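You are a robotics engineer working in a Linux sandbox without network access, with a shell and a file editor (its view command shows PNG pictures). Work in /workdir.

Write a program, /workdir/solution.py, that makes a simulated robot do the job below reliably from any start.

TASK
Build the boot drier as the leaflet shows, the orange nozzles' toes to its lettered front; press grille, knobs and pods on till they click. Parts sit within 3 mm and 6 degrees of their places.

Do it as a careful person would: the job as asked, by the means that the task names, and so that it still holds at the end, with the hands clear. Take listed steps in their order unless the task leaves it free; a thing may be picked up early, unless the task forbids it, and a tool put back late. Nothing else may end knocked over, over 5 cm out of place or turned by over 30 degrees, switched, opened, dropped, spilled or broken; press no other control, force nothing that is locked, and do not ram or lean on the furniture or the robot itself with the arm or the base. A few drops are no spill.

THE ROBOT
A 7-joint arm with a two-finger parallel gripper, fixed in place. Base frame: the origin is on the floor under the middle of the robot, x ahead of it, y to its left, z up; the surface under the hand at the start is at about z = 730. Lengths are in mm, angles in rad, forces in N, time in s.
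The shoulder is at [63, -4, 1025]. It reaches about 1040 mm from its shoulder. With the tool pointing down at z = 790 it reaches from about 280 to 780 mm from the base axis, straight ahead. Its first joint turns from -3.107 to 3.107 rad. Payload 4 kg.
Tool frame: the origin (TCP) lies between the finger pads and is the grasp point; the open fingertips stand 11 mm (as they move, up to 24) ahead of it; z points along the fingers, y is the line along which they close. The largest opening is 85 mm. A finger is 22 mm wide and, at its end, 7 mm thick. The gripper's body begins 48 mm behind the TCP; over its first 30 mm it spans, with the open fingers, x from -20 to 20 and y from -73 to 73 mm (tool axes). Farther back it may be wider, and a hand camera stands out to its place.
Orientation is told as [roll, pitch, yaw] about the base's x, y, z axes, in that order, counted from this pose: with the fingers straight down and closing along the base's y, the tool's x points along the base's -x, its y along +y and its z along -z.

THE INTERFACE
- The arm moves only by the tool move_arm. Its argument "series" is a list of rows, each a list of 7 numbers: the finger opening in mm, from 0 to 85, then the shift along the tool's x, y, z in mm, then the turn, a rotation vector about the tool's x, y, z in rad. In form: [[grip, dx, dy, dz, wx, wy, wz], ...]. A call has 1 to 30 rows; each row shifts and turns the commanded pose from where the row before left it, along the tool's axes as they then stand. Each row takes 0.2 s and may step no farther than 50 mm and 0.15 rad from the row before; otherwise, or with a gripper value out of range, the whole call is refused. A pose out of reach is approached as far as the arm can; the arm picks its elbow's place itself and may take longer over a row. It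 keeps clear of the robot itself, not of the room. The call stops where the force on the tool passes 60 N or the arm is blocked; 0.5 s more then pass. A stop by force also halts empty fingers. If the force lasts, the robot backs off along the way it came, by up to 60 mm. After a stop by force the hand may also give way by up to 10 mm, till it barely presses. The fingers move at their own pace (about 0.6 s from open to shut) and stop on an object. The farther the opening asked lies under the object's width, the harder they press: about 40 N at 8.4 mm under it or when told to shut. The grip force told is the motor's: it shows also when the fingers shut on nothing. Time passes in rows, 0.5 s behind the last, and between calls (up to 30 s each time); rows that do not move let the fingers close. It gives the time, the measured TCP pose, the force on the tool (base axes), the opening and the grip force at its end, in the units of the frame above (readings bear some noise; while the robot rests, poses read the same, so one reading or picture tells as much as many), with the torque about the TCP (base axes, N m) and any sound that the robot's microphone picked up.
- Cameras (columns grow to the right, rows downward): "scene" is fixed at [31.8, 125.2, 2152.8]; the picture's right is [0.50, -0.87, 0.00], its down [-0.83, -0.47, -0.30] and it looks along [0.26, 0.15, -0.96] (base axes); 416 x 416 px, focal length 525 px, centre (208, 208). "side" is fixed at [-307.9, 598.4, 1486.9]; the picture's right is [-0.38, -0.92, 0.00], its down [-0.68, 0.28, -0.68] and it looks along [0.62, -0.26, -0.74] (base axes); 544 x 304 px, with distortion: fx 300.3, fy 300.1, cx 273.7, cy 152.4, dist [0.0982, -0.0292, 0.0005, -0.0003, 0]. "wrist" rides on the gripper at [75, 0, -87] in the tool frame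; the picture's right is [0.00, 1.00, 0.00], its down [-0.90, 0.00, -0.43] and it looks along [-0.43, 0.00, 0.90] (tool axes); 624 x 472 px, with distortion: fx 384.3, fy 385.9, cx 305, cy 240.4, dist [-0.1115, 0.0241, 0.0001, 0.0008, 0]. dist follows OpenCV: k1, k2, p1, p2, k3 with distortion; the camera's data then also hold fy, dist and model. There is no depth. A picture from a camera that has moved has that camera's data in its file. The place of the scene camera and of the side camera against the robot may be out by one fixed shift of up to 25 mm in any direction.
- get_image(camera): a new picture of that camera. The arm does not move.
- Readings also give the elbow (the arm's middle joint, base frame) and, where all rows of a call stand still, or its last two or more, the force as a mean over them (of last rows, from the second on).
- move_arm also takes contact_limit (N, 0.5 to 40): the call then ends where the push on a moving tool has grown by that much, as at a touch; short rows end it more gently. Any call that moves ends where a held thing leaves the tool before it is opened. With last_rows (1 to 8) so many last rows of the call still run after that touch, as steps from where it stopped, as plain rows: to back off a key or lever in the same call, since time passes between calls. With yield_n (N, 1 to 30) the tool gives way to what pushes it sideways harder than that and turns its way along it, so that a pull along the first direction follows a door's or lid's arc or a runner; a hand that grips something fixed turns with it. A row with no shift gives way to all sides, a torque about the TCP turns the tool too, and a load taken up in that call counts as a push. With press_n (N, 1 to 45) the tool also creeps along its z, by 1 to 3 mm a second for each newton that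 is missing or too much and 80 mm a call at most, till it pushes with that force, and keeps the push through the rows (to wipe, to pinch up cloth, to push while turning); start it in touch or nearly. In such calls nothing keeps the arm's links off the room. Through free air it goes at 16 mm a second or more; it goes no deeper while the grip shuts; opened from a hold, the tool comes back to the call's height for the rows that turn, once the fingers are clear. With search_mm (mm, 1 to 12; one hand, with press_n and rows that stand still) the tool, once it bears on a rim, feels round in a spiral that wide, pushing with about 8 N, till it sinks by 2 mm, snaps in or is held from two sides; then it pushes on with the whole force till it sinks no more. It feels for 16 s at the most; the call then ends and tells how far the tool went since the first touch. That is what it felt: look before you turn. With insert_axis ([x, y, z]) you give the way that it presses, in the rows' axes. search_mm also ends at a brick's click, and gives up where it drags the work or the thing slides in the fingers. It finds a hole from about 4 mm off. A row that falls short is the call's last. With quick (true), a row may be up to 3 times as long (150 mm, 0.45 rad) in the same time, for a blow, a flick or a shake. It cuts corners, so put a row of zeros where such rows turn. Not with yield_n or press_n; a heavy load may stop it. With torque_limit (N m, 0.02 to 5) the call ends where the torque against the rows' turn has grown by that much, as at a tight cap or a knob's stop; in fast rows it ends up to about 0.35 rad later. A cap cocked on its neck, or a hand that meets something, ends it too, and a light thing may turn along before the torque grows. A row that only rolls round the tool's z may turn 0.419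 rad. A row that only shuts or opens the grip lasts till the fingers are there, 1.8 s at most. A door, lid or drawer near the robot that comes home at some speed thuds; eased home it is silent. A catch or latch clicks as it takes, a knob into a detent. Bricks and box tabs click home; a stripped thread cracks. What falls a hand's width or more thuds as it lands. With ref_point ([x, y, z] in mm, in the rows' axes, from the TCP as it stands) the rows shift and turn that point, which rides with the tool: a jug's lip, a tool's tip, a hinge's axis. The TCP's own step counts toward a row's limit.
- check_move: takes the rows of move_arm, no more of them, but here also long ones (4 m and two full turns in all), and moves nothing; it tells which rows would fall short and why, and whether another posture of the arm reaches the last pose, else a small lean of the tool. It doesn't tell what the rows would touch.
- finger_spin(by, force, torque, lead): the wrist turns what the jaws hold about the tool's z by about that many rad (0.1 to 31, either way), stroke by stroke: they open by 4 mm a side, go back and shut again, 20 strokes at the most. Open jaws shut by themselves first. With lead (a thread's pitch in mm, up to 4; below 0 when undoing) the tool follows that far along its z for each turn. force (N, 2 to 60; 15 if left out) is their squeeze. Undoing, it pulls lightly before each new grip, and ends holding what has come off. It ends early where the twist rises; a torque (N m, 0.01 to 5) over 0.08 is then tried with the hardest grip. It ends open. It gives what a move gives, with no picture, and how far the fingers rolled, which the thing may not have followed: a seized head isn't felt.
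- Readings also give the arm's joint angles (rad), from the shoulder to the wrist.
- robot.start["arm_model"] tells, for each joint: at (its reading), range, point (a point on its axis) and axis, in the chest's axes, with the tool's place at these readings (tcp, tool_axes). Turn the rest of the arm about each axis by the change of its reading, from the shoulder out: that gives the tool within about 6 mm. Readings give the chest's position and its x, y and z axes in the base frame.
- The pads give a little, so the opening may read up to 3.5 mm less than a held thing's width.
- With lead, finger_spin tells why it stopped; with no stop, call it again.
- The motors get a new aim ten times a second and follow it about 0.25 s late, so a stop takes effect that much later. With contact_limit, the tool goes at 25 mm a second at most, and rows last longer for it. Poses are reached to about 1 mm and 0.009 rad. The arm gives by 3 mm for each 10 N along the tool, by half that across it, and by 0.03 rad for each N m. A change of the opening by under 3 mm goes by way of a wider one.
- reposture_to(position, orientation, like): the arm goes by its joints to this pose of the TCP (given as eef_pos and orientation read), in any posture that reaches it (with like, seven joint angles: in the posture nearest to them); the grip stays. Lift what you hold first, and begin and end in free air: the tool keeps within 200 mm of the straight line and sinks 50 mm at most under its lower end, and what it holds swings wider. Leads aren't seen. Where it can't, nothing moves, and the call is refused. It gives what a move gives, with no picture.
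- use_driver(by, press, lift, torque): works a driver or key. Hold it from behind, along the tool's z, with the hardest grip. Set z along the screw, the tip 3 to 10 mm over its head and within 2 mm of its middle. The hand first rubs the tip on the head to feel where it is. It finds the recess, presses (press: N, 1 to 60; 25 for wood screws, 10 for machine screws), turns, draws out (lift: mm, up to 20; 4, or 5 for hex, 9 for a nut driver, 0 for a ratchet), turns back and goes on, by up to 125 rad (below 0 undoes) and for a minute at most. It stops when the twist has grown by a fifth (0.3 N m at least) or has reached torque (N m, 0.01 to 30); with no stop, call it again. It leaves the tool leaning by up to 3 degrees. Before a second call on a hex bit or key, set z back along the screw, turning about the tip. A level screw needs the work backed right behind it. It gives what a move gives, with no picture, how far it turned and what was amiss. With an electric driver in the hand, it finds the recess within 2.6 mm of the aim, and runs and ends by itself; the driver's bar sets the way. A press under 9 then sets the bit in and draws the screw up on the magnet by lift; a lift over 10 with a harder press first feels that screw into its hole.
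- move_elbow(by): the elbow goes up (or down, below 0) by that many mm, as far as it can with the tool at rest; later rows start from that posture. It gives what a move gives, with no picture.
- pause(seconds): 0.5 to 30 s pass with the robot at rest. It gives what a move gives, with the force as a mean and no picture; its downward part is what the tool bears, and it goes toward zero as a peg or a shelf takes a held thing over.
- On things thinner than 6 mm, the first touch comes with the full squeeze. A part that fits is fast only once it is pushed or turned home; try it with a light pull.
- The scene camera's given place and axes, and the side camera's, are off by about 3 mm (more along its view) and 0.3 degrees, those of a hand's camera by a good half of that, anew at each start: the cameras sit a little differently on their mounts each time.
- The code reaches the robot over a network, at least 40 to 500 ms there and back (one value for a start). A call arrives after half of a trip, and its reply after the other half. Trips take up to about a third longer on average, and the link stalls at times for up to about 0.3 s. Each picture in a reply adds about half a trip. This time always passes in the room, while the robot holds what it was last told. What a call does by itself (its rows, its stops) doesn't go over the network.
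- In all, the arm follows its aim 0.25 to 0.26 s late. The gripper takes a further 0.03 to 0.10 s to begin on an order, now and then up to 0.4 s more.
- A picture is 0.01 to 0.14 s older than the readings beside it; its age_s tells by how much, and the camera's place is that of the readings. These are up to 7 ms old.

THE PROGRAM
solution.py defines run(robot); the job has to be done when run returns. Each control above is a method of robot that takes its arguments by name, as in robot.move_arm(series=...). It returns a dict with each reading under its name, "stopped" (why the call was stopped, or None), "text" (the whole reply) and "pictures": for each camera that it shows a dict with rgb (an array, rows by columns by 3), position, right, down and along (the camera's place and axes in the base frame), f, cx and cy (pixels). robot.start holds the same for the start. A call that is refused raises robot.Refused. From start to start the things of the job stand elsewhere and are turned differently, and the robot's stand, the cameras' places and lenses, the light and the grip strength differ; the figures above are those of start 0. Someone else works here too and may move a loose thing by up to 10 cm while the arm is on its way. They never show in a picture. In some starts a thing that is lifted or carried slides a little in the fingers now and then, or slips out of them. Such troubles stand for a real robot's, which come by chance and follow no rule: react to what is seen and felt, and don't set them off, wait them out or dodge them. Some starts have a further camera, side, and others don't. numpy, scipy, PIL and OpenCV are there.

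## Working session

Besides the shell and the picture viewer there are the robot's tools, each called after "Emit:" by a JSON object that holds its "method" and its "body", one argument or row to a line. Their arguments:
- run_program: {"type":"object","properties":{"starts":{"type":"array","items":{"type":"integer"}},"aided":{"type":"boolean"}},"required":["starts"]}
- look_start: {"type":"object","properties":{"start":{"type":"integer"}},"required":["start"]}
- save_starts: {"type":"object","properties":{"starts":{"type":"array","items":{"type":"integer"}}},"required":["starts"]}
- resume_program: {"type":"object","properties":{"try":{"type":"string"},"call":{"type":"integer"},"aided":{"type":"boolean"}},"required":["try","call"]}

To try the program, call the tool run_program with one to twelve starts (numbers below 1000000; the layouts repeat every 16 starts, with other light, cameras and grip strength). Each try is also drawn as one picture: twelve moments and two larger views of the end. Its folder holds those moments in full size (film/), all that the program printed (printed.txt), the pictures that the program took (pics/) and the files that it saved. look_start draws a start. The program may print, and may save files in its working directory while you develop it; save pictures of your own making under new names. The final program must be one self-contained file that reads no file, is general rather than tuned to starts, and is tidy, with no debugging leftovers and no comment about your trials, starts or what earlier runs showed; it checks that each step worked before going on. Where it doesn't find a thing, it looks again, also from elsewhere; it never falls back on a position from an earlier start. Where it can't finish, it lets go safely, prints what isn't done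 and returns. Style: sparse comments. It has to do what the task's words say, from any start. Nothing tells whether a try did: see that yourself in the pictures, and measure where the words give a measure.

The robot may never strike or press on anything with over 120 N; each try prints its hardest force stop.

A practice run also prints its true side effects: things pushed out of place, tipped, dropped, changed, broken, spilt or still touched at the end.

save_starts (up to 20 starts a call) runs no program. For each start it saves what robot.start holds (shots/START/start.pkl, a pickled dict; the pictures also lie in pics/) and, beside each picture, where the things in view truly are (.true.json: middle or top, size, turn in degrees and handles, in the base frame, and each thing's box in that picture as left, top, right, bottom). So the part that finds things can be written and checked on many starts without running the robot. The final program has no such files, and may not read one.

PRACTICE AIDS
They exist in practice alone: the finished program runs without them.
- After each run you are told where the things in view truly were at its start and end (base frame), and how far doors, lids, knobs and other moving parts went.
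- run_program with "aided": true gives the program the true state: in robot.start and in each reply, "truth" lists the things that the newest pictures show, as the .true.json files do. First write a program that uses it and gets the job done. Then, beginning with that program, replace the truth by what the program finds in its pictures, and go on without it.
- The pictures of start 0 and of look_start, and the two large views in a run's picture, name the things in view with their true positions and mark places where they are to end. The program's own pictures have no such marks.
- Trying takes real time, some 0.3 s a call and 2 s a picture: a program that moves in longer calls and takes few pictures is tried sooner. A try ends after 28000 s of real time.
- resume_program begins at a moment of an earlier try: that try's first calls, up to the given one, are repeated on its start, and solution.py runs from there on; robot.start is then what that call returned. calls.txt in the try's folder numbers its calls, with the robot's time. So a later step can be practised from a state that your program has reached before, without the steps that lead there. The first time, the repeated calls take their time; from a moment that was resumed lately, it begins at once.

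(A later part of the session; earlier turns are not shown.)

```bash
cd /workdir; cat src/p4_move.py src/p5_plan.py | tail -c +29001; cat src/p1_shapes.py
```

```text
k in way] + [(p, R)]
            _, depth, height = tray.local(np.array([q for q, _ in poses])).T
            depth = depth + tray.shape.solids[0][1][1] + 30
            options.append((np.exp(-depth / (0.5 * height)).sum() + 0.01 * len(poses), poses))
        return next((poses for _, poses in sorted(options, key=lambda option: option[0])
                     if self.lack(points, poses) == 0), None)
"""Builds the boot drier: surveys the table with the wrist camera, then picks, fits and checks each part."""
import collections
import contextlib
import copy
import functools
import itertools

import cv2
import numpy as np
from scipy import ndimage
from scipy.spatial.transform import Rotation

X, Y, Z = np.eye(3)
TAU = 2 * np.pi


def turn(vector):
    return Rotation.from_rotvec(vector).as_matrix()


def rotvec(R):
    return Rotation.from_matrix(R).as_rotvec()


def norm(v):
    return np.linalg.norm(v, axis=-1)


def cross(a, b):
    return a[..., [1, 2, 0]] * b[..., [2, 0, 1]] - a[..., [2, 0, 1]] * b[..., [1, 2, 0]]


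def angle(a, b):
    return np.arctan2(norm(cross(a, b)), (a * b).sum(-1))


def wrap(a):
    return (a + np.pi) % TAU - np.pi


def joined(records):
    return [np.concatenate(column) for column in zip(*records)]


def grid(*axes):
    return np.stack(np.meshgrid(*axes, indexing='ij'), -1).reshape(-1, len(axes)).astype(float)


# ---------------------------------------------------------------- shapes

CIRCLE = np.array([[np.cos(a), np.sin(a), 0] for a in np.arange(48) * TAU / 48])


def ring(r, z, at=(0, 0)):
    return CIRCLE * r + [at[0], at[1], z]


def lathe(*profile, at=(0, 0)):
    return np.vstack([ring(r, z, at) for r, z in profile])


def cylinder(r, z0, z1, at=(0, 0)):
    """A solid is (middle, half sizes, radius): a box whose upright edges are rounded."""
    return np.array([at[0], at[1], (z0 + z1) / 2]), np.array([0, 0, (z1 - z0) / 2]), r


def box(x0, x1, y0, y1, z0, z1, r=0.0):
    low, high = np.array([x0, y0, z0], float), np.array([x1, y1, z1], float)
    return (low + high) / 2, (high - low) / 2 - [r, r, 0], r


class Shape:
    """Convex pieces give the silhouette, marks are (curve, side it shows to[, rim it shows through])."""

    def __init__(self, pieces, solids, marks=(), colour='stud'):
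        self.pieces, self.solids, self.marks, self.colour = pieces, solids, list(marks), colour
        self.imprint = None


class Kind(Shape):
    """A part with its foot at the origin.

    grips: (height on the axis, width, reach of the fingertips past that point), the best first.
    rings: (height, dark radii, light radii) of the pattern that tells one end from the other.
    droop: how far its axis dips when it lies.
    """

    def __init__(self, name, colour, pieces, solids, marks, grips, clicks=False, round_=True, rings=None, droop=0.0):
        super().__init__(pieces, solids, marks, colour)
        self.name, self.grips, self.clicks, self.round, self.rings = name, grips, clicks, round_, rings
        self.lying = np.pi / 2 + droop
        self.height = max(p[:, 2].max() for p in pieces)
        self.radius, self.corners = solids[0][2], np.vstack(pieces)[::4]


def pipe(name, colour, height, sites, droop):
    neck = height - 20
    return Kind(name, colour,
                [lathe((19.5, 0), (19.5, 25)), lathe((17.3, 25), (17.3, neck)),
                 lathe((15.4, neck), (15.4, height - 1.5), (14, height))],
                [cylinder(19.5, 0, 25), cylinder(17.3, 25, neck), cylinder(15.4, neck, height)],
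                [(ring(12, height), 1), (ring(16, 0), -1)],
                [(site, 34.6, 12) for site in sites] + [(11, 39, 8), (height - 8, 30.8, 6)], droop=droop)


def knob(name, colour):
    return Kind(name, colour, [lathe((13.8, 0), (13.8, 17), (12.8, 18))], [cylinder(14, 0, 18)],
                [(ring(13, 18), 1), (ring(14, 0), -1)], [(12, 28, 7), (6, 28, 7)], clicks=True,
                rings=(0, [0.5, 1.5], [5.5, 7]))


def boot_head():
    sections = zip([-35.4, -33.1, -26.5, -15, 2.3, 21.5, 39, 50.3, 56.9, 59.4],
                   [6.5, 11.9, 16, 19, 20.3, 19.9, 18, 14.8, 10.9, 7],
                   [4.5, 10.3, 13.6, 14.6, 13.8, 12.3, 9.6, 7.1, 5, 3.3])
    return np.vstack([np.c_[np.full(48, x), CIRCLE[:, 0] * w, 51.9 + 0.1 * x + CIRCLE[:, 1] * h]
                      for x, w, h in sections])


BLUE_KNOB, RED_KNOB = knob('blue knob', 'blue'), knob('red knob', 'red')
FILTER = Kind('filter', 'yellow', [lathe((17.4, 0), (18.2, 1), (18.2, 17), (17.4, 18))], [cylinder(18.2, 0, 18)],
              [(ring(17.7, 17.7), 1), (ring(17.7, 0.3), -1)], [(15, 36, 4), (9, 36, 4)])
POD = Kind('pod', 'purple', [lathe((10, 0), (11, 1), (11, 31), (10, 32))], [cylinder(11, 0, 32)],
           [(ring(10.4, 31.3), 1), (ring(10.4, 0.7), -1)], [(22, 22, 5), (10, 22, 5)], clicks=True,
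           rings=(32, [2.4, 5.9], [4.2, 8.2]))
GRILLE = Kind('grille', 'pale', [lathe((26, 0), (26, 21), (25, 22))], [cylinder(26, 0, 22)],
              [(ring(25.8, 21), 1), (ring(26, 0), -1)], [(13, 52, 7), (7, 52, 7)], clicks=True,
              rings=(22, [5, 10, 15, 20], [7.5, 12.5, 17.5, 22.5]))
RISER = pipe('riser', 'black', 95, (60, 40), 0.05)
EXTENSION = pipe('extension', 'grey', 75, (42,), 0.1)
CUP = Kind('cup', 'sky', [lathe((29, 0), (29, 16))], [cylinder(29, 0, 16)],
           [(ring(29, 16), 1), (ring(26.1, 16), 1), (ring(18, 3), 1, ring(26.1, 16)), (ring(29, 0), -1),
            (ring(18, 0), -1)], [(12, 58, 6), (4, 58, 6)])
CONE = Kind('cone', 'pale', [lathe((19.5, 0), (19.5, 25)), lathe((18.4, 25), (10, 76), (7.3, 79), (3, 82))],
            [cylinder(19.5, 0, 25), cylinder(18.4, 25, 45), cylinder(15, 45, 65), cylinder(12, 65, 82)],
            [], [(20, 39, 6), (10, 39, 6)], droop=0.175)
BOOT = Kind('boot', 'orange', [lathe((19.5, 0), (19.5, 25)), lathe((17.1, 25), (17.1, 48)), boot_head()],
            [cylinder(19.5, 0, 25), cylinder(17.1, 25, 45), box(-32, 26, -14, 14, 38, 47, 13),
             box(-35, 34, -20, 20, 47, 66, 19), box(10, 60, -17, 17, 48, 66, 16)],
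            [], [(52, 40, 12), (14, 39, 8), (9, 39, 4)], round_=False)

# The base's frame: origin on its top in the middle of the filter ring, the lettered front toward -y.
FRONT, REAR = [(-135, -45), (135, -45)], [(-70, 48), (70, 48)]
SOCKETS, HEAT, TIME = [(-145, 55), (145, 55)], (-48, -58), (48, -58)
BASE_HEIGHT, TRAY_HEIGHT, TABLE_Z = 55, 12, 730
# Studs as (radius, height, radius of the top, bore, place).
STUDS = ([(15.2, 19, 13.3, 12, at) for at in FRONT + REAR] + [(15.6, 10.8, 14.4, 11.3, at) for at in SOCKETS]
         + [(22, 8.4, 21, 19, (0, 0))])
BASE = Shape([lathe((r, -0.6), (r, h + 1.5 * (top - r)), (top, h), at=at) for r, h, top, _, at in STUDS],
             [box(-180, 180, -90, 90, -BASE_HEIGHT, 0), cylinder(3, 0, 12, HEAT), cylinder(3, 0, 12, TIME)]
             + [cylinder(r, 0, h + 0.8, at) for r, h, _, _, at in STUDS],
             [(ring(bore, h, at), 1) for _, h, _, bore, at in STUDS])


class Body:
    """A shape at a pose."""

    def __init__(self, shape, p, R=np.eye(3)):
        self.shape, self.p, self.R = shape, np.array(p, float), np.array(R, float)
        self.score, self.examined = 0.0, False

    def world(self, points):
        return np.asarray(points) @ self.R.T + self.p

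    def local(self, points):
        return (points - self.p) @ self.R

    def carried(self, p, R):
        """This body, given in a frame, with that frame at a pose."""
        return Body(self.shape, p + R @ self.p, R @ self.R)

    def seen_from(self, p, R):
        return Body(self.shape, (self.p - p) @ R, R.T @ self.R)

    def holder(self, hold):
        """The pose of the frame in which this body has the pose of hold."""
        R = self.R @ hold.R.T
        return self.p - R @ hold.p, R

    @property
    def middle(self):
        return self.world(Z * self.shape.height / 2)

    @property
    def lean(self):
        return angle(self.R[:, 2], Z)

    def distance(self, points):
        (x, y, z), best = self.local(points).T.copy(), np.inf
        for middle, half, r in self.shape.solids:
            dx, dy, dz = (np.abs(value - centre) - size for value, centre, size in zip((x, y, z), middle, half))
            side = np.sqrt(np.maximum(dx, 0) ** 2 + np.maximum(dy, 0) ** 2) + np.minimum(np.maximum(dx, dy), 0) - r
            outside = np.sqrt(np.maximum(side, 0) ** 2 + np.maximum(dz, 0) ** 2)
            best = np.minimum(best, outside + np.minimum(np.maximum(side, dz), 0))
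        return best.T


def distance(bodies, points):
    best = np.full(points.shape[:-1], 1e3)
    for body in bodies:
        best = np.minimum(best, body.distance(points))
    return best


# ---------------------------------------------------------------- the hand

DOWN = np.diag([-1.0, 1.0, -1.0])
CAMERA, SIGHT = np.array([75, 0, -86.6]), turn(Y * -0.4455) @ Z
CAMERA_AXES = np.array([Y, cross(SIGHT, Y), SIGHT])
# The light strips on the sides of the fully open fingers.
STRIPS = Shape([grid([11], [side * 44, side * 49], [-26.7, 6.9]) for side in (-1, 1)], [], colour='steel')


def tip_ahead(opening):
    return 24.6 - 57.15 + np.sqrt(57.15 ** 2 - (opening / 2 - 5) ** 2)


def finger_sections(opening):
    """The convex pieces of one finger as (half width along x, outline in the tool's y and z)."""
    y, z = opening / 2, tip_ahead(opening)
    return [(11, np.array([(y, z), (y + 7, z), (y + 13, z - 18), (y + 15, z - 38), (y, z - 38)])),
            (14, np.array([(y + 4, z - 34), (y + 16, z - 34), (y + 31, z - 48), (y + 31, z - 58), (y + 4, z - 50)])),
            (20, np.array([(y + 31, z - 46), (y + 19, z - 46), (8, -72), (8, -90), (66, -90)]))]


def finger_pieces(opening):
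    return [np.array([(sx * half, sy * y, z) for y, z in section for sx in (-1, 1)])
            for half, section in finger_sections(opening) for sy in (-1, 1)]


@functools.lru_cache(maxsize=None)
def hand_points(opening, width):
    """Points on the hand and wrist at an opening; the tips stand as far ahead as they will on that width."""
    points = [grid(np.linspace(-20, 20, 5), np.linspace(-20, 20, 5), [-48]),
              grid([52, 76, 100], np.linspace(-44, 44, 5), [-76, -122])]
    rings = [(38, -75), (56, -83), (56, -112)] + [(48, z) for z in range(-150, -380, -45)]
    points += [ring(r, z)[::3] for r, z in rings]
    for (half, section), step in zip(finger_sections(opening), (7, 12, 18)):
        rim = np.vstack([np.linspace(a, b, int(norm(b - a) / step) + 1, endpoint=False)
                         for a, b in zip(section, np.roll(section, -1, 0))])
        rim[:, 1] += tip_ahead(width) - tip_ahead(opening)
        for x, side in grid(np.linspace(-half, half, 5 if step == 7 else 3), [-1, 1]):
            points.append(np.c_[np.full(len(rim), x), rim * [side, 1]])
    return np.vstack(points)
```

```bash
cd /workdir; cat dev/dbg.py dev/h.py dev/sheet2.py dev/sheet.py dev/mkres.py; ls runs/034_start61 | head -20
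```

```text
# ======================= DEV ONLY =======================
import pickle, time, sys, traceback
np.set_printoptions(precision=2, suppress=True, linewidth=200)
LOG, REC, ST = [], [], dict(n=0, t=0.0, rep=None)
def log(*a):
    LOG.append('%d %.0fs ' % (ST['n'], ST['t']) + ' '.join(str(x) for x in a))
def bd(b): return None if b is None else dict(kind=getattr(b.shape, 'name', 'x'), p=b.p.copy(), R=b.R.copy(), score=b.score)
def fb(b): return '%s p%s lean%.1f yaw%.1f sc%.2f' % (getattr(b.shape, 'name', ''), b.p.round(1), np.degrees(b.lean), np.degrees(np.arctan2(b.R[1, 0], b.R[0, 0])), b.score)
class Spy:
    def __init__(s, r): s.r, s.start, s.Refused = r, r.start, r.Refused
    def __getattr__(s, name):
        def f(**kw):
            rep = getattr(s.r, name)(**kw); ST['n'] += 1; ST['t'] = rep.get('t', ST['t']); ST['rep'] = rep
            if 'joint angles' in rep: ST['q'], ST['elbow'] = rep['joint angles'], rep['elbow']; ST.setdefault('Q', []).append([ST['n'], *rep['joint angles'], *rep['elbow'], *rep['eef_pos'], *rep['orientation']])
            if name in ('move_elbow', 'reposture_to'): log('  ', name.upper(), rep['joint angles'], rep['stopped'])
            if name == 'move_arm':
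                o = {k: v for k, v in kw.items() if k != 'series'}
                if rep['stopped'] or rep.get('heard') or 'press_n' in o:
                    log('   .', o, rep['eef_pos'], 'F', rep['ft_force'], 'op', rep['opening'], rep.get('heard', ''), (rep['stopped'] or '')[:110], rep['text'][:260].replace('\n', '|') if 'press_n' in o else '')
            return rep
        return f
def wrapm(cls, name, after=None, before=None):
    old = getattr(cls, name) if isinstance(cls, type) else cls[name]
    def new(*a, **k):
        if before: before(*a, **k)
        r = old(*a, **k)
        if after: after(r, *a, **k)
        return r
    if isinstance(cls, type): setattr(cls, name, new)
    else: cls[name] = new
def _look(v, job):
    fr = [f.name for f in traceback.extract_stack() if f.name not in ('new', '_look', 'run', 'work', '_run')][-3:]
    w = job.world; v.n = ST['n']
    REC.append(dict(n=ST['n'], tag='/'.join(fr), opening=job.arm.opening, read=(job.arm.p - job.arm.bias, job.arm.R.copy()), hand=v.hand, hold=bd(job.hold), truth=ST['rep'].get('truth'),
                    error=job.eye.error.copy(), felt=job.eye.felt, slot=job.todo()[0].label if job.todo() else None,
                    base=w and bd(w.base), tray=w and bd(w.tray), loose=w and [bd(b) for b in w.loose], placed=w and {s.label: bd(b) for s, b in w.placed.items()}))
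wrapm(Job, 'look', _look)
G = globals()
wrapm(Job, 'get_bearings', lambda r, j: log('bearings eye', j.eye.error, 'bias', j.arm.bias, 'base', fb(j.world.base)))
wrapm(Job, 'take_stock', lambda r, j, *a: log('stock', len(j.world.loose), 'of', len(j.todo()), [fb(p) for p in j.world.loose if p.score < 0.66 or not j.world.stands(p)]))
wrapm(Job, 'attempt', None, lambda j, s: log('==', s.label))
wrapm(Job, 'examine', lambda r, j, p: log(' examine', fb(p), '->', fb(r)))
wrapm(Planner, 'shove', lambda r, j, p, l: log(' SHOVE', fb(p), r and (r[2].round(), r[3])))
wrapm(Job, 'make_room', lambda r, j, p: log(' MAKE ROOM', r))
wrapm(Job, 'choose', lambda r, j, s: log(' NO PLAN', fb(r[1])) if r[0] is None else log(' plan', fb(r[1]), 'tilt%.0f beta%.0f' % (np.degrees(angle(r[0].pose()[1][:, 2], -Z)), np.degrees(angle(r[0].hold.R[:, 2], -Z))), 'op', r[0].opening, 'roll%.1f' % j.arm.posture(*r[0].pose())[3], '' if r[0].direct else 'VIA ' + fb(r[0].goal)))
wrapm(G, 'sight_part', lambda r, p, *a: log(' sight d', (r.p - p.p).round(1), 'sc%.2f' % r.score))
wrapm(G, 'measure_hold', lambda r, g, v, w: log(' hold', r.p.round(2), 'vs plan', (r.p - g.hold.p).round(2), 'vs seen', (r.p - g.part.seen_from(*v.hand).p).round(2), 'rot', np.degrees(rotvec(r.R @ g.hold.R.T)).round(1), 'sc%.2f' % r.score))
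wrapm(G, 'track_hold', lambda r, h, *a: log(' track d', (r.p - h.p).round(2), 'rot', np.degrees(rotvec(r.R @ h.R.T)).round(1), 'sc%.2f' % r.score))
wrapm(G, 'sight_placed', lambda r, p, s, *a: log(' placed vs held', (r.p - p.p).round(2), 'vs seat', (r.p - s.p).round(2), 'sc%.2f' % r.score, '' if r.shape.round else 'yaw %.1f' % np.degrees(rotvec(r.R @ s.R.T)[2])))
wrapm(G, 'settle_base', lambda r, b, views, w, h, reaches: (len(reaches) or r.score < 0.6) and log(' base', len(views), 'views', 'fit' if len(reaches) else 'as is', 'd', (r.p - w.base.p).round(1), 'yaw %.2f' % np.degrees(rotvec(r.R @ w.base.R.T)[2]), 'sc%.2f' % r.score))
wrapm(World, 'move_base', None, lambda w, b: log(' MOVE BASE', (b.p - w.base.p).round(1)))
wrapm(G, 'find_on_post', lambda r, s, views, w: log(' onpost', s.label, len(views), 'views d', (r.p - s.body(w).p).round(1), 'lean%.1f' % np.degrees(r.lean), 'misfit%.2f' % misfit(r, s.body(w)), 'sc%.2f' % r.score))
wrapm(Planner, 'low_route', lambda r, *a: log(' low route', r and (len(r), int(max(q[0][2] for q in r)))))
wrapm(World, 'belied_by', lambda r, *a: r and log(' STALE'))
wrapm(Job, 'inspect', None, lambda j, s: log(' INSPECT', s.label))
wrapm(Job, 'survey', None, lambda j: log(' SURVEY'))
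wrapm(Job, 'comb', None, lambda j: log(' COMB'))
wrapm(Job, 'put_down', None, lambda j, g: log(' PUT DOWN', fb(g)))
wrapm(Job, 'push_home', lambda r, j, s, g: log(' home', r, (j.held().p - g.p).round(1), j.arm.heard))
def _lower(r, j, goal, h, *a, **k):
    ST.setdefault('low', []).append('%s%s' % ((j.held().p - goal.p).round(1), '!' if r else ''))
    if r or h < 0: log(' low', ' '.join(ST.pop('low')), 'lean%.1f' % np.degrees(angle(j.held().R[:, 2], goal.R[:, 2])))
wrapm(Job, 'lower', _lower)
_run = run
def run(robot):
    global print
    say = print
    def print(*a): log('PRINT', *a); say('[%d]' % ST['n'], *a)
    t0 = time.process_time()
    try:
        _run(Spy(robot))
    except Exception:
        log(traceback.format_exc()); say(traceback.format_exc()[-700:])
    say('calls', ST['n'], 'sim %.0f' % ST['t'], 'cpu %.0f' % (time.process_time() - t0))
    open('log.txt', 'w').write('\n'.join(LOG) + '\n'); pickle.dump(REC, open('rec.pkl', 'wb')); pickle.dump(np.array(ST.get('Q')), open('q.pkl', 'wb'))
import glob, pickle, time, sys, json
src=''.join(open(f).read() for f in sorted(glob.glob('/workdir/src/p[0-9]*.py')))
import os
if open('/workdir/dev/sol.py').read()!=src: open(f'/workdir/dev/sol{os.getpid()}.tmp','w').write(src); os.replace(f'/workdir/dev/sol{os.getpid()}.tmp','/workdir/dev/sol.py')
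sys.path.insert(0,'/workdir/dev')
from sol import *
from data import *
COUNTS={BLUE_KNOB:1,RED_KNOB:1,FILTER:1,POD:2,GRILLE:1,RISER:4,CUP:4,EXTENSION:2,CONE:2,BOOT:2}
np.set_printoptions(precision=2,suppress=True,linewidth=170)
def mkviews(ds,eye=None,op=85):
    eye=eye or Eye(); V=[View(d,eye,op) for d in ds]
    if eye.felt is None: eye.felt=np.median(np.vstack([np.log(v.smooth+8)[felt_mask(v.rgb)&(v.open>0)][::20] for v in V]),0)
    return V
def ld(run,n): return pickle.load(open(f'/workdir/runs/{run}/x_{n}.pkl','rb'))
def drawb(v,bodies,size=400,pad=12,hiding=(),full=False,col=(255,0,255)):
    ps=[v.project(outline(v,b,hiding,2.5)[0]) for b in bodies]; p=np.vstack(ps)
    im=np.clip(v.rgb[...,::-1],0,255).astype(np.uint8).copy()
    if full:
        for q in p: cv2.circle(im,tuple(np.round(q).astype(int)),0,col,-1)
        im[(v.open==0)&(cv2.dilate(v.open,np.ones((3,3)))>0)]=(0,255,255)
        return im[::-1,::-1].copy()
    if len(p)==0: return np.zeros((size,size,3),np.uint8)
    c=(p.max(0)+p.min(0))/2; h=(p.max(0)-p.min(0)).max()/2+pad; k=size/2/h
    im=cv2.warpAffine(im,np.array([[-k,0,size/2+k*c[0]],[0,-k,size/2+k*c[1]]]),(size,size),flags=cv2.INTER_CUBIC)
    for q in size/2-(p-c)*k: cv2.circle(im,tuple(np.round(q).astype(int)),1 if size>300 else 0,col,-1)
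    return im
def sheet(ims,n,out='/workdir/v/a.png'):
    ims=list(ims)
    while len(ims)%n: ims.append(ims[0]*0)
    cv2.imwrite(out,np.vstack([np.hstack(ims[i:i+n]) for i in range(0,len(ims),n)]))
def label(im,t): cv2.putText(im,t,(2,12),0,0.42,(0,0,0),3); cv2.putText(im,t,(2,12),0,0.42,(255,255,255),1); return im
KINDS={k.name:k for k in COUNTS}
def mb(d,shape=None):
    if d is None: return None
    b=Body(shape or KINDS[d['kind']],d['p'],d['R']); b.score=d['score']; return b
class Run:
    def __init__(s,name):
        s.dir=glob.glob(f'/workdir/runs/*{name}')[0]; s.rec=pickle.load(open(s.dir+'/rec.pkl','rb')); s.eye=Eye(); s.eye.felt=s.rec[-1]['felt']; s.eye.error=s.rec[-1]['error'].copy()
        s.by={r['n']:r for r in s.rec}
        fs=sorted(glob.glob(s.dir+'/pics/*_wrist.png'),key=lambda f:int(f.split('/')[-1].split('_')[0]))[-len(s.rec):]
        for r,f in zip(s.rec,fs): r['file']=f
    def view(s,r):
        if not isinstance(r,dict): r=s.by[r]
        d=json.load(open(r['file'][:-3]+'json')); d['rgb']=cv2.imread(r['file'])[...,::-1]
        v=View(d,s.eye,r['opening']); v.n=r['n']; v.rec=r; assert norm(v.hand[0]-r['hand'][0])<0.3; return v
    def tag(s,t): return [r for r in s.rec if t in r['tag']]
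import sys,json,glob,os
from PIL import Image,ImageDraw
T=[]
for a in sys.argv[1:]:
    run,c,nb,na=a.split(':'); c,nb,na=int(c),int(nb),int(na); d=f'/workdir/runs/{run}'
    gi=[int(l.split()[0]) for l in open(d+'/calls.txt') if 'get_image' in l]
    fs=sorted((f for f in glob.glob(d+'/pics/*.png') if not os.path.basename(f).startswith('000_')),key=lambda f:int(os.path.basename(f).split('_')[0]))
    m=dict(zip(gi,fs)); T+=[(run,k,m[k]) for k in [g for g in gi if g<=c][-nb:]+[g for g in gi if g>c][:na]]
W,H=416,315; n=4 if len(T)>6 else 3
im=Image.new('RGB',(W*n,H*((len(T)+n-1)//n)))
for i,(run,c,f) in enumerate(T):
    j=json.load(open(f[:-4]+'.json')); t=Image.open(f).convert('RGB').resize((W,H)); ImageDraw.Draw(t).text((4,4),f"{run} {c} {[round(v) for v in j['position']]}",fill=(255,255,0)); im.paste(t,(W*(i%n),H*(i//n)))
im.save('/workdir/v/a.png')
import sys,json,glob,os
from PIL import Image,ImageDraw
run=sys.argv[1]; calls=[int(a) for a in sys.argv[2:]]
d=f'/workdir/runs/{run}'
gi=[int(l.split()[0]) for l in open(d+'/calls.txt') if 'get_image' in l]
fs=sorted((f for f in glob.glob(d+'/pics/*.png') if not os.path.basename(f).startswith('000_')),key=lambda f:int(os.path.basename(f).split('_')[0]))
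m=dict(zip(gi,fs))
if len(calls)==2 and calls[1]<0: calls=[c for c in gi if calls[0]<=c<=-calls[1]]
W,H=468,354; n=3
im=Image.new('RGB',(W*n,H*((len(calls)+n-1)//n)))
for i,c in enumerate(calls):
    f=m[c]; j=json.load(open(f[:-4]+'.json'))
    t=Image.open(f).convert('RGB').resize((W,H)); ImageDraw.Draw(t).text((4,4),f"{c} {os.path.basename(f)} {[round(v) for v in j['position']]}",fill=(255,255,0))
    im.paste(t,(W*(i%n),H*(i//n)))
im.save('/workdir/v/a.png'); print(len(gi),len(fs),calls)
"""python mkres.py RUN CALL [SLOTS]: hook that restores the world of that moment and does SLOTS more slots"""
import sys,pickle,glob,re,numpy as np
d=glob.glob('/workdir/runs/*'+sys.argv[1])[0]; n=int(sys.argv[2]); k=int(sys.argv[3]) if len(sys.argv)>3 else 99
rec=pickle.load(open(d+'/rec.pkl','rb')); x=[r for r in rec if r['n']<=n][-1]
s=pickle.load(open('/workdir/shots/%d/start.pkl'%(int(d.split('start')[-1])%16),'rb'))
L=lambda b:(b['p'].tolist(),b['R'].tolist())
S=dict(error=x['error'].tolist(),felt=x['felt'].tolist(),base=L(x['base']),placed={a:L(b) for a,b in x['placed'].items()},model={'point':s['arm_model']['point']},chest=list(s['chest position']))
open('/workdir/dev/x_res.py','w').write('''
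RES = %r
_ainit = Arm.__init__
def _ainit2(arm, robot):
    robot.start = dict(robot.pause(seconds=0.5), arm_model=RES['model'])
    _ainit(arm, robot)
Arm.__init__ = _ainit2
def _bearings(job):
    job.eye.error, job.eye.felt = np.array(RES['error']), np.array(RES['felt'])
    job.arm.grip = min(job.arm.opening, 85.0); job.arm.shift(job.arm.p + max(0, 1100 - job.arm.p[2]) * Z); job.arm.fingers(85)
    job.sector = job.find_sector(None); views = job.look_from(job.stations()); tray = find_tray(views); job.sector = job.find_sector(tray)
    job.world = World(views, tray, Body(BASE, *RES['base'])); job.planner = Planner(job.arm, job.world)
    job.world.placed = {s: Body(s.kind, *RES['placed'][s.label]) for s in job.steps if s.label in RES['placed']}
    job.take_stock(views)
Job.get_bearings = _bearings
_att = Job.attempt
def _att2(job, slot):
    if len(job.world.placed) >= len(RES['placed']) + %d: raise RuntimeError('dev end')
    return _att(job, slot)
Job.attempt = _att2
'''%(S,k))
print(x['n'],x['tag'],x['slot'])
calls.txt
film
film.png
log.txt
pics
printed.txt
q.pkl
rec.pkl
solution.py
```

```bash
cd /workdir; grep -n "" runs/034_start61/log.txt | sed -n '/== left pod/,$p' | head -70 | cut -c1-220
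```

```text
45:148 274s == left pod
46:148 274s  plan pod p[274.1 574.7 742. ] lean0.0 yaw0.0 sc0.81 tilt0 beta0 op 32 roll2.7 
47:151 280s  sight d [ 0.5 -0.1 -0. ] sc0.76
48:158 291s  hold [-0.83 -0.13 41.68] vs plan [-0.83 -0.13  0.4 ] vs seen [-0.53  0.05  0.  ] rot [-0.1  0.3  0.1] sc0.33
49:159 293s  low route (20, 893)
50:162 300s  track d [ -9.76  -0.21 -11.2 ] rot [-0.  -8.8 -0. ] sc0.46
51:162 300s PRINT left pod: the pod sits badly in the fingers
52:165 303s  track d [-0. -0. -0.] rot [ 0. -0. -0.] sc0.96
53:165 303s  PUT DOWN pod p[151.6 530.4 742. ] lean0.0 yaw0.0 sc0.00
54:165 303s  low route (37, 880)
55:169 314s  track d [-0. -0.  0.] rot [ 0. -0. -0.] sc0.67
56:170 316s    . {'contact_limit': 4} [146.2, 532.2, 784.9] F [-0.4, -0.4, 0.0] op 21.6  stopped in row 4: the force on the tool changed by as much as was asked; the commanded pose now lies on the ro 
57:170 316s  low [ 0.1  0.2 10.9]! lean0.3
58:171 318s    . {'contact_limit': 4} [146.1, 532.0, 784.9] F [0.0, -0.5, 0.1] op 21.6  stopped in row 2: the force on the tool changed by as much as was asked; the commanded pose now lies on the ro 
59:171 318s  low [-0.  -0.  10.9]! lean0.3
60:171 318s PRINT left pod: something is in the way
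61:175 322s  track d [-0.  0. -0.] rot [-0. -0.  0.] sc0.97
62:175 322s  PUT DOWN pod p[222.3 544.6 742. ] lean0.0 yaw150.0 sc0.00
63:175 322s  low route (35, 814)
64:179 333s  track d [ 0. -0. -0.] rot [-0.  0.  0.] sc0.86
65:180 336s    . {'contact_limit': 4} [227.3, 542.8, 784.9] F [-0.1, 0.0, 0.5] op 21.6  stopped in row 4: the force on the tool changed by as much as was asked; the commanded pose now lies on the ro 
66:180 336s  low [-0.2  0.2 10.9]! lean0.1
67:181 337s    . {'contact_limit': 4} [227.2, 542.5, 784.9] F [1.3, -0.5, 1.1] op 21.6  stopped in row 2: the force on the tool changed by as much as was asked; the commanded pose now lies on the ro 
68:181 337s  low [-0.3 -0.2 10.9]! lean0.3
69:181 337s PRINT left pod: something is in the way
70:185 342s  track d [0. 0. 0.] rot [-0. -0.  0.] sc0.93
71:185 342s  PUT DOWN pod p[420.3 176.9 742. ] lean0.0 yaw120.0 sc0.00
72:185 342s  low route (19, 870)
73:188 348s  track d [ 0. -0.  0.] rot [-0.  0.  0.] sc0.88
74:189 351s    . {'contact_limit': 4} [423.8, 173.1, 784.8] F [0.3, -0.5, 0.5] op 21.6  stopped in row 3: the force on the tool changed by as much as was asked; the commanded pose now lies on the ro 
75:189 351s  low [ 0.4  0.2 10.8]! lean0.2
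76:190 352s    . {'contact_limit': 4} [423.7, 173.0, 784.8] F [-0.1, -1.2, 0.4] op 21.6  stopped in row 2: the force on the tool changed by as much as was asked; the commanded pose now lies on the ro 
77:190 352s  low [ 0.3  0.1 10.8]! lean0.2
78:190 352s PRINT left pod: something is in the way
79:194 356s  track d [ 0. -0. -0.] rot [-0.  0.  0.] sc0.96
80:194 356s  PUT DOWN pod p[575.8 134.5 742. ] lean0.0 yaw90.0 sc0.00
81:194 356s  low route (9, 813)
82:197 361s  track d [ 0. -0. -0.] rot [-0.  0.  0.] sc0.92
83:198 364s    . {'contact_limit': 4} [575.9, 130.1, 784.8] F [0.1, 0.5, 1.2] op 21.6  stopped in row 4: the force on the tool changed by as much as was asked; the commanded pose now lies on the ro 
84:198 364s  low [ 0.2  0.2 10.8]! lean0.2
85:199 365s    . {'contact_limit': 4} [575.8, 130.0, 784.8] F [-0.6, -0.7, 0.9] op 21.6  stopped in row 2: the force on the tool changed by as much as was asked; the commanded pose now lies on the ro 
86:199 365s  low [ 0.1  0.1 10.8]! lean0.2
87:199 365s PRINT left pod: something is in the way
88:203 370s  track d [ 0.  0. -0.] rot [-0. -0. -0.] sc0.95
89:203 370s  PUT DOWN pod p[632.4 162.7 742. ] lean0.0 yaw90.0 sc0.00
90:203 370s  low route (6, 813)
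91:206 374s  track d [ 0. -0. -0.] rot [ 0. -0. -0.] sc0.77
92:207 376s    . {'contact_limit': 4} [632.0, 157.6, 784.8] F [-0.8, -0.4, -0.4] op 21.6  stopped in row 4: the force on the tool changed by as much as was asked; the commanded pose now lies on the ro 
93:207 376s  low [-0.3 -0.5 10.9]! lean0.4
94:208 377s    . {'contact_limit': 4} [632.0, 157.7, 784.8] F [-0.4, 0.3, 0.8] op 21.6  stopped in row 2: the force on the tool changed by as much as was asked; the commanded pose now lies on the ro 
95:208 377s  low [-0.4 -0.4 10.9]! lean0.3
96:208 377s PRINT left pod: something is in the way
97:212 382s  track d [ 0.  0. -0.] rot [ 0. -0.  0.] sc0.96
98:212 382s  PUT DOWN pod p[505.1 148.6 742. ] lean0.0 yaw90.0 sc0.00
99:212 382s  low route (8, 813)
100:215 386s  track d [ 0. -0. -0.] rot [-0.  0. -0.] sc0.93
101:216 389s    . {'contact_limit': 4} [505.6, 143.9, 784.7] F [-0.1, -0.1, 0.9] op 21.6  stopped in row 4: the force on the tool changed by as much as was asked; the commanded pose now lies on the ro 
102:216 389s  low [ 0.3 -0.1 10.8]! lean0.3
103:217 390s    . {'contact_limit': 4} [505.3, 143.9, 784.7] F [-0.1, -0.1, 1.5] op 21.6  stopped in row 2: the force on the tool changed by as much as was asked; the commanded pose now lies on the ro 
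104:217 390s  low [-0.1 -0.  10.8]! lean0.4
105:217 390s PRINT left pod: something is in the way
106:221 395s  track d [ 0. -0.  0.] rot [-0.  0. -0.] sc0.96
107:221 395s  PUT DOWN pod p[293.  304.2 742. ] lean0.0 yaw150.0 sc0.00
108:221 395s  low route (13, 813)
109:224 400s  track d [0. 0. 0.] rot [-0. -0.  0.] sc0.85
110:225 403s    . {'contact_limit': 4} [298.5, 303.1, 784.7] F [0.2, -0.1, 0.3] op 21.6  stopped in row 4: the force on the tool changed by as much as was asked; the commanded pose now lies on the ro 
111:225 403s  low [ 0.2  0.9 10.8]! lean0.1
112:226 404s    . {'contact_limit': 4} [298.5, 303.2, 784.7] F [0.3, -0.7, -0.4] op 21.6  stopped in row 2: the force on the tool changed by as much as was asked; the commanded pose now lies on the ro 
113:226 404s  low [ 0.2  1.  10.8]! lean0.2
114:226 404s PRINT left pod: something is in the way
```

```bash
cd /workdir; cat src/p2_vision.py
```

```text
# ---------------------------------------------------------------- pictures

# Hues as (log R/G, log B/G) against the tray's felt; neutral things differ by their log brightness against it.
HUES = dict(felt=[(0, 0)], neutral=[(0.21, 0.12)], wood=[(0.42, -0.19), (0.32, -0.08), (0.47, -0.28)],
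            purple=[(0.41, 0.45)], yellow=[(0.3, -0.62), (0.26, -0.42)], orange=[(0.66, -0.3), (0.9, -0.5)],
            sky=[(-0.08, 0.3), (-0.25, 0.36)], red=[(0.8, 0.05), (1.2, 0.05)], blue=[(-0.25, 0.62), (-0.5, 0.75)])
SHADES = dict(stud=(-9, -0.62), black=(-9, -0.4), grey=(-0.85, 0.55), pale=(-0.5, 9), white=(-0.1, 9),
              steel=(-0.5, 9))


def hue_lead(name):
    """A table over all hues of how much nearer each lies to this hue than to any other."""
    hues = grid(np.arange(200), np.arange(200)).reshape(200, 200, 1, 2) / 50 - 2
    gaps = {key: norm(hues - HUES[key]).min(2) for key in HUES}
    own = gaps.pop(name)
    return (np.min(list(gaps.values()), 0) - own).astype(np.float32)


LEADS = {name: hue_lead(name) for name in HUES}


def felt_mask(rgb):
    red, green, blue = cv2.split(np.log(cv2.GaussianBlur(np.asarray(rgb, np.float32), (0, 0), 1) + 8))
    return (np.abs(green - (red + blue) / 2 - 0.21) < 0.1) & (green > np.maximum(red + 0.04, blue)) & (green > 3.75)


class Eye:
    """What is learned about a camera: its mounting error (mm, mrad) and how the felt looks to it."""

    def __init__(self):
        self.error, self.felt = np.zeros(6), None


class View:
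    def __init__(self, picture, eye, opening=None):
        self.rgb = np.asarray(picture['rgb'], np.uint8)
        self.given = np.array(picture['position'], float)
        u, _, vt = np.linalg.svd(np.array([picture['right'], picture['down'], picture['along']], float))
        self.given_axes = u @ vt
        self.focal = np.array([picture['f'], picture.get('fy', picture['f'])], float)
        self.centre = np.array([picture['cx'], picture['cy']], float)
        self.lens = np.array(picture.get('dist', np.zeros(5)), float)
        self.smooth = cv2.GaussianBlur(self.rgb.astype(np.float32), (0, 0), 0.7)
        self.eye, self.cache, self.used = eye, {}, None
        self.open = np.zeros(self.rgb.shape[:2], np.uint8)
        self.open[4:-4, 4:-4] = 1
        if opening is not None:
            R = self.given_axes.T @ CAMERA_AXES
            p = self.given - R @ CAMERA
            self.hand = p, R
            for piece in finger_pieces(opening):
                corners = np.clip(self.project(piece @ R.T + p), -3000, 3000).astype(np.int32)
                cv2.fillConvexPoly(self.open, cv2.convexHull(corners), 0)
            self.open = cv2.erode(self.open, np.ones((7, 7), np.uint8))

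    def pose(self):
        error = self.eye.error
        if self.used is not error:
            self.used = error
            self.posed = self.given + error[:3] @ self.given_axes, turn(-error[3:] / 1000) @ self.given_axes
        return self.posed

    def project(self, points):
        position, axes = self.pose()
        q = (points - position) @ axes.T
        depth = np.maximum(q[..., 2], 5)
        x, y = q[..., 0] / depth, q[..., 1] / depth
        r2 = np.minimum(x * x + y * y, 2)
        k1, k2, p1, p2, k3 = self.lens
        gain = 1 + r2 * (k1 + r2 * (k2 + r2 * k3)) + 2 * p1 * y + 2 * p2 * x
        return np.stack([x * gain + p2 * r2, y * gain + p1 * r2], -1) * self.focal + self.centre

    def rays(self, uv):
        K = np.array([[self.focal[0], 0, self.centre[0]], [0, self.focal[1], self.centre[1]], [0, 0, 1]])
        xy = cv2.undistortPoints(np.array(uv, float).reshape(-1, 1, 2), K, self.lens).reshape(-1, 2)
        return np.c_[xy, np.ones(len(xy))] @ self.pose()[1]

    def on_plane(self, uv, z):
        position, rays = self.pose()[0], self.rays(uv)
        return position + rays * ((z - position[2]) / np.minimum(rays[:, 2], -1e-3))[:, None]

    @staticmethod
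    def sample(image, uv):
        flat = np.asarray(uv, np.float32).reshape(-1, 2)
        rows = np.resize(flat, (len(flat) // 512 + 1, 512, 2))
        values = cv2.remap(image, rows, None, cv2.INTER_LINEAR)
        return values.reshape(-1, *image.shape[2:])[:len(flat)].reshape(uv.shape[:-1] + image.shape[2:])

    def shows(self, uv):
        return self.sample(self.open, uv) > 0

    def tones(self):
        if 'tones' not in self.cache:
            log = np.log(self.smooth + 8) - self.eye.felt.astype(np.float32)
            self.cache['tones'] = np.dstack([log[..., 0] - log[..., 1], log[..., 2] - log[..., 1], log.mean(2)])
        return self.cache['tones']

    def colour(self, name):
        """How well each pixel fits a named colour, from 0 to 1."""
        if name not in self.cache:
            a, b, light = cv2.split(self.tones())
            lead = cv2.remap(LEADS['neutral' if name in SHADES else name], (b + 2) * 50, (a + 2) * 50,
                             cv2.INTER_LINEAR, borderMode=cv2.BORDER_REPLICATE)
            if name in SHADES:
                low, high = SHADES[name]
                lead = np.minimum(lead + np.clip(-0.3 * light - 0.1, 0, 0.15),
                                  0.4 * np.minimum(light - low, high - light))
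            self.cache[name] = np.clip(lead / 0.12 + 0.5, 0, 1)
        return self.cache[name]

    def edges(self, uv, normals, reach, colour, bounds):
        """Offset along each normal to the likeliest edge, and its strength; bounds have the colour inside."""
        steps = np.arange(-reach - 2, reach + 2.01, 0.25)
        lines = uv[:, None] + steps[:, None] * normals[:, None]
        across = normals[:, None, ::-1] * [1, -1]
        profile = sum(self.sample(self.smooth, lines + k * across) for k in (-1, 0, 1)) / 3
        slope, steps = norm(profile[:, 12:-4] - profile[:, 4:-12]), steps[8:-8]
        own = self.sample(self.colour(colour), lines)
        bounding = np.where(bounds[:, None], 0.25 + np.maximum(own[:, :-16] - own[:, 16:], 0), 1)
        peaks = slope >= ndimage.maximum_filter1d(slope, 5, axis=1)
        level = profile[:, 8:-8].mean(2) + 30
        best = (peaks * bounding * slope / (0.6 * level + slope) * np.exp(-0.6 * (steps / reach) ** 2)).argmax(1)
        each = np.arange(len(best))
        weight = np.maximum(slope - 0.7 * slope[each, best, None], 0) * (np.abs(steps - steps[best, None]) < 1.1)
        return (weight * steps).sum(1) / (weight.sum(1) + 1e-9), slope[each, best] / level[each, best]


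def trace(points, uv, step):
    """Evenly spaced samples on a closed convex curve in the picture: places in space, pixels, outward normals."""
    edge = np.roll(uv, -1, 0) - uv
    length = norm(edge) + 1e-9
    run = np.r_[0, np.cumsum(length)]
    at = np.linspace(0, run[-1], int(np.clip(run[-1] / step, 12, 400)), endpoint=False)
    i = np.searchsorted(run, at, 'right') - 1
    t = ((at - run[i]) / length[i])[:, None]
    normals = edge[i, ::-1] * [1, -1] / length[i, None]
    pixels = uv[i] + edge[i] * t
    normals *= np.sign(((pixels - uv.mean(0)) * normals).sum())
    return points[i] * (1 - t) + points[(i + 1) % len(uv)] * t, pixels, normals


def outline(view, body, hiding=(), step=3.0, marks=True):
    """Visible edge points of a body, their normals in the picture, which bound it, and the share that shows."""
    camera, hulls, found = view.pose()[0], [], []
    for piece in body.shape.pieces:
        points = body.world(piece)
        uv = view.project(points)
        order = cv2.convexHull(uv.astype(np.float32), returnPoints=False)[:, 0]
        hulls.append(trace(points[order], uv[order], step))

    def outside(uv, hull):
        return (uv @ hull[2].T - (hull[1] * hull[2]).sum(1)).max(1)

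    for hull in hulls:
        points, uv, normals = hull
        keep = np.all([outside(uv, other) > 0.3 for other in hulls if other is not hull] + [uv[:, 0] < np.inf], 0)
        found.append((points[keep], normals[keep], keep[keep]))
    for curve, side, *window in body.shape.marks if marks else ():
        points = body.world(curve)
        if angle(camera - body.world(curve.mean(0)), side * body.R[:, 2]) < 1.25:
            points, uv, normals = trace(points, view.project(points), step)
            keep = np.min([outside(uv, hull) for hull in hulls], 0) < -1.5
            for rim in map(body.world, window):
                keep &= outside(uv, trace(rim, view.project(rim), step)) < -2
            found.append((points[keep], normals[keep], ~keep[keep]))
    points, normals, bounds = joined(found)
    keep = view.shows(view.project(points))
    if len(hiding) and keep.any():
        rays = camera - points
        sight = points[:, None] + rays[:, None] / norm(rays)[:, None, None] * np.geomspace(3, 170, 22)[:, None]
        keep &= distance(hiding, sight).min(1) > -0.5
    return points[keep], normals[keep], bounds[keep], keep.mean()


def edge_terms(view, body, hiding, reach):
    """Edge points, their offsets in pixels from the edges seen, the offsets' gradients in space, and weights."""
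    if body.shape.imprint:
        points, normals, bounds = body.shape.imprint
        points = body.world(points)
    else:
        points, normals, bounds, _ = outline(view, body, hiding)
    if len(points) == 0:
        return points, np.zeros(0), points, np.zeros(0)
    uv = view.project(points)
    offset, strength = view.edges(uv, normals, reach, body.shape.colour, bounds)
    slope = np.stack([((view.project(points + 0.01 * e) - uv) * normals).sum(1) / 0.01 for e in (X, Y, Z)], 1)
    return points, offset, slope, np.clip(strength / 0.15, 0, 1) ** 2


def imprinted(body, view):
    """The body with the edges that a view shows on it in place of those of its model."""
    log, inside = np.log(view.smooth + 20), np.zeros_like(view.open)
    for piece in body.shape.pieces:
        cv2.fillConvexPoly(inside, cv2.convexHull(view.project(body.world(piece)).astype(np.int32)), 1)
    dx, dy = (cv2.Sobel(log, -1, *order) for order in ((1, 0), (0, 1)))
    found = cv2.Canny((dx * 100).astype(np.int16), (dy * 100).astype(np.int16), 30, 45, L2gradient=True)
    rows, columns = np.nonzero(found & view.open & cv2.dilate(inside, np.ones((7, 7), np.uint8)))
    rows, columns = rows[::len(rows) // 500 + 1], columns[::len(rows) // 500 + 1]
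    at = rows, columns, np.hypot(dx, dy)[rows, columns].argmax(1)
    uv, normals = np.c_[columns, rows].astype(float), np.c_[dx[at], dy[at]] / np.hypot(dx[at], dy[at])[:, None]
    bounds = np.zeros(len(uv), bool)
    uv += normals * view.edges(uv, normals, 1, body.shape.colour, bounds)[0][:, None]
    lines = view.pose()[0] + view.rays(uv)[:, None] * np.arange(60, 220, 0.5)[:, None]
    first = np.maximum(body.distance(lines), 0).argmin(1)
    shape = copy.copy(body.shape)
    shape.imprint = body.local(lines[np.arange(len(uv)), first]), normals, bounds
    return Body(shape, body.p, body.R)


def share_met(offset, slope, weight):
    slack = np.maximum(0.9, 0.7 * norm(slope))
    return (np.sqrt(weight) * np.exp(-(offset / slack) ** 2)).sum() / (len(offset) + 3)


def tightness(body, views, hiding=()):
    """The share of a body's edges that lie right on edges in the pictures."""
    return share_met(*joined(edge_terms(view, body, hiding, 3) for view in views)[1:])


def solve(J, offset, weight, reach, spread, drift):
    """One robust least-squares step under a Gaussian prior, from which the estimate has drifted so far."""
    prior, step = np.diag(1 / np.asarray(spread, float) ** 2), np.zeros(J.shape[1])
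    for scale in (0.7, 0.45, 0.3, 0.3):
        w = weight / (1 + ((offset - J @ step) / (scale * reach)) ** 2) ** 2 / 3
        step = np.linalg.solve(J.T @ (J * w[:, None]) + prior, J.T @ (w * offset) - prior @ drift)
    return step


def refine(body, views, spread, hiding=(), reaches=(6, 4, 3, 2, 2), axes=np.eye(3), pivot=None):
    """Fits a body to the pictures' edges; spread is its freedom (mm, rad) along and about the axes."""
    fitted, drift = Body(body.shape, body.p, body.R), np.zeros(6)
    pivot = np.zeros(3) if pivot is None else body.local(pivot)
    for reach in reaches:
        centre = fitted.world(pivot)
        points, offset, slope, weight = joined(edge_terms(view, fitted, hiding, reach) for view in views)
        step = solve(np.c_[slope @ axes, cross(points - centre, slope) @ axes], offset, weight, reach, spread, drift)
        drift = drift + step
        fitted.R = turn(axes @ step[3:]) @ fitted.R
        fitted.p = centre + axes @ step[:3] - fitted.R @ pivot
    return fitted


def calibrate(base, views):
    """Fits the camera's mounting error, and with it the base, to the base's studs and the open fingers."""
    eye, near = views[0].eye, copy.copy(views[0])
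    near.smooth, near.cache = np.mean([view.smooth for view in views], 0), {}
    near.open = np.ones_like(near.open)
    for reach in (14, 9, 6, 4, 3, 2, 2, 1.5):
        sightings, rows = [(near, Body(STRIPS, *near.hand))] + [(view, base) for view in views if reach < 9], []
        for view, body in sightings:
            (points, offset, slope, weight), (camera, M) = edge_terms(view, body, (), reach), view.pose()
            J = np.c_[-slope @ M.T, -cross(points - camera, slope) @ M.T / 1000,
                      slope * (body is base), cross(points - base.p, slope)[:, 2] * (body is base)]
            rows.append((J, offset, weight * (1 if body is base else 8)))
        step = solve(*joined(rows), reach, [2, 2, 4, 3, 3, 3, 9, 9, 9, 0.1], np.r_[eye.error, 0, 0, 0, 0])
        eye.error, base = eye.error + step[:6], Body(BASE, base.p + step[6:9], turn(Z * step[9]) @ base.R)
    return base


def match(body, views, hiding=(), shifts=np.zeros((1, 3)), margin=2.0):
    """For each shift of a body, how well its outline encloses its colour (0 to 1); also how much of it is seen."""
    total, seen = np.zeros(len(shifts)), 0.0
    for view in views:
        points, normals, _, share = outline(view, body, hiding, 5.0, marks=False)
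        if share < 0.3:
            continue
        own = view.colour(body.shape.colour)
        uv = view.project(points + shifts[:, None])
        inner, outer = uv - margin * normals, uv + margin * normals
        contrast = norm((view.sample(view.tones(), inner) - view.sample(view.tones(), outer)) * [1.5, 1.5, 1])
        filled = np.maximum(view.sample(own, inner), view.sample(own, inner - margin * normals))
        total += share * (filled * np.clip(contrast / 0.3, 0, 1) * view.shows(uv)).mean(1)
        seen += share
    return total / max(seen, 1e-6), seen


def plan_view(views, name, cells, z):
    """A colour as the views agree on it at height z over a grid of cells; also how many views show each cell."""
    points = np.dstack([cells, np.broadcast_to(z, cells.shape[:2])])
    total, count = np.zeros(cells.shape[:2], np.float32), np.zeros(cells.shape[:2], np.float32)
    for view in views:
        uv = view.project(points)
        shown = view.shows(uv)
        total += shown * view.sample(view.colour(name), uv)
        count += shown
    return total / np.maximum(count, 1), count


def cells_about(centre, half, step):
    axis = np.arange(-half, half + 0.01, step)
    return grid(axis, axis).reshape(len(axis), len(axis), 2) + centre[:2]
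```

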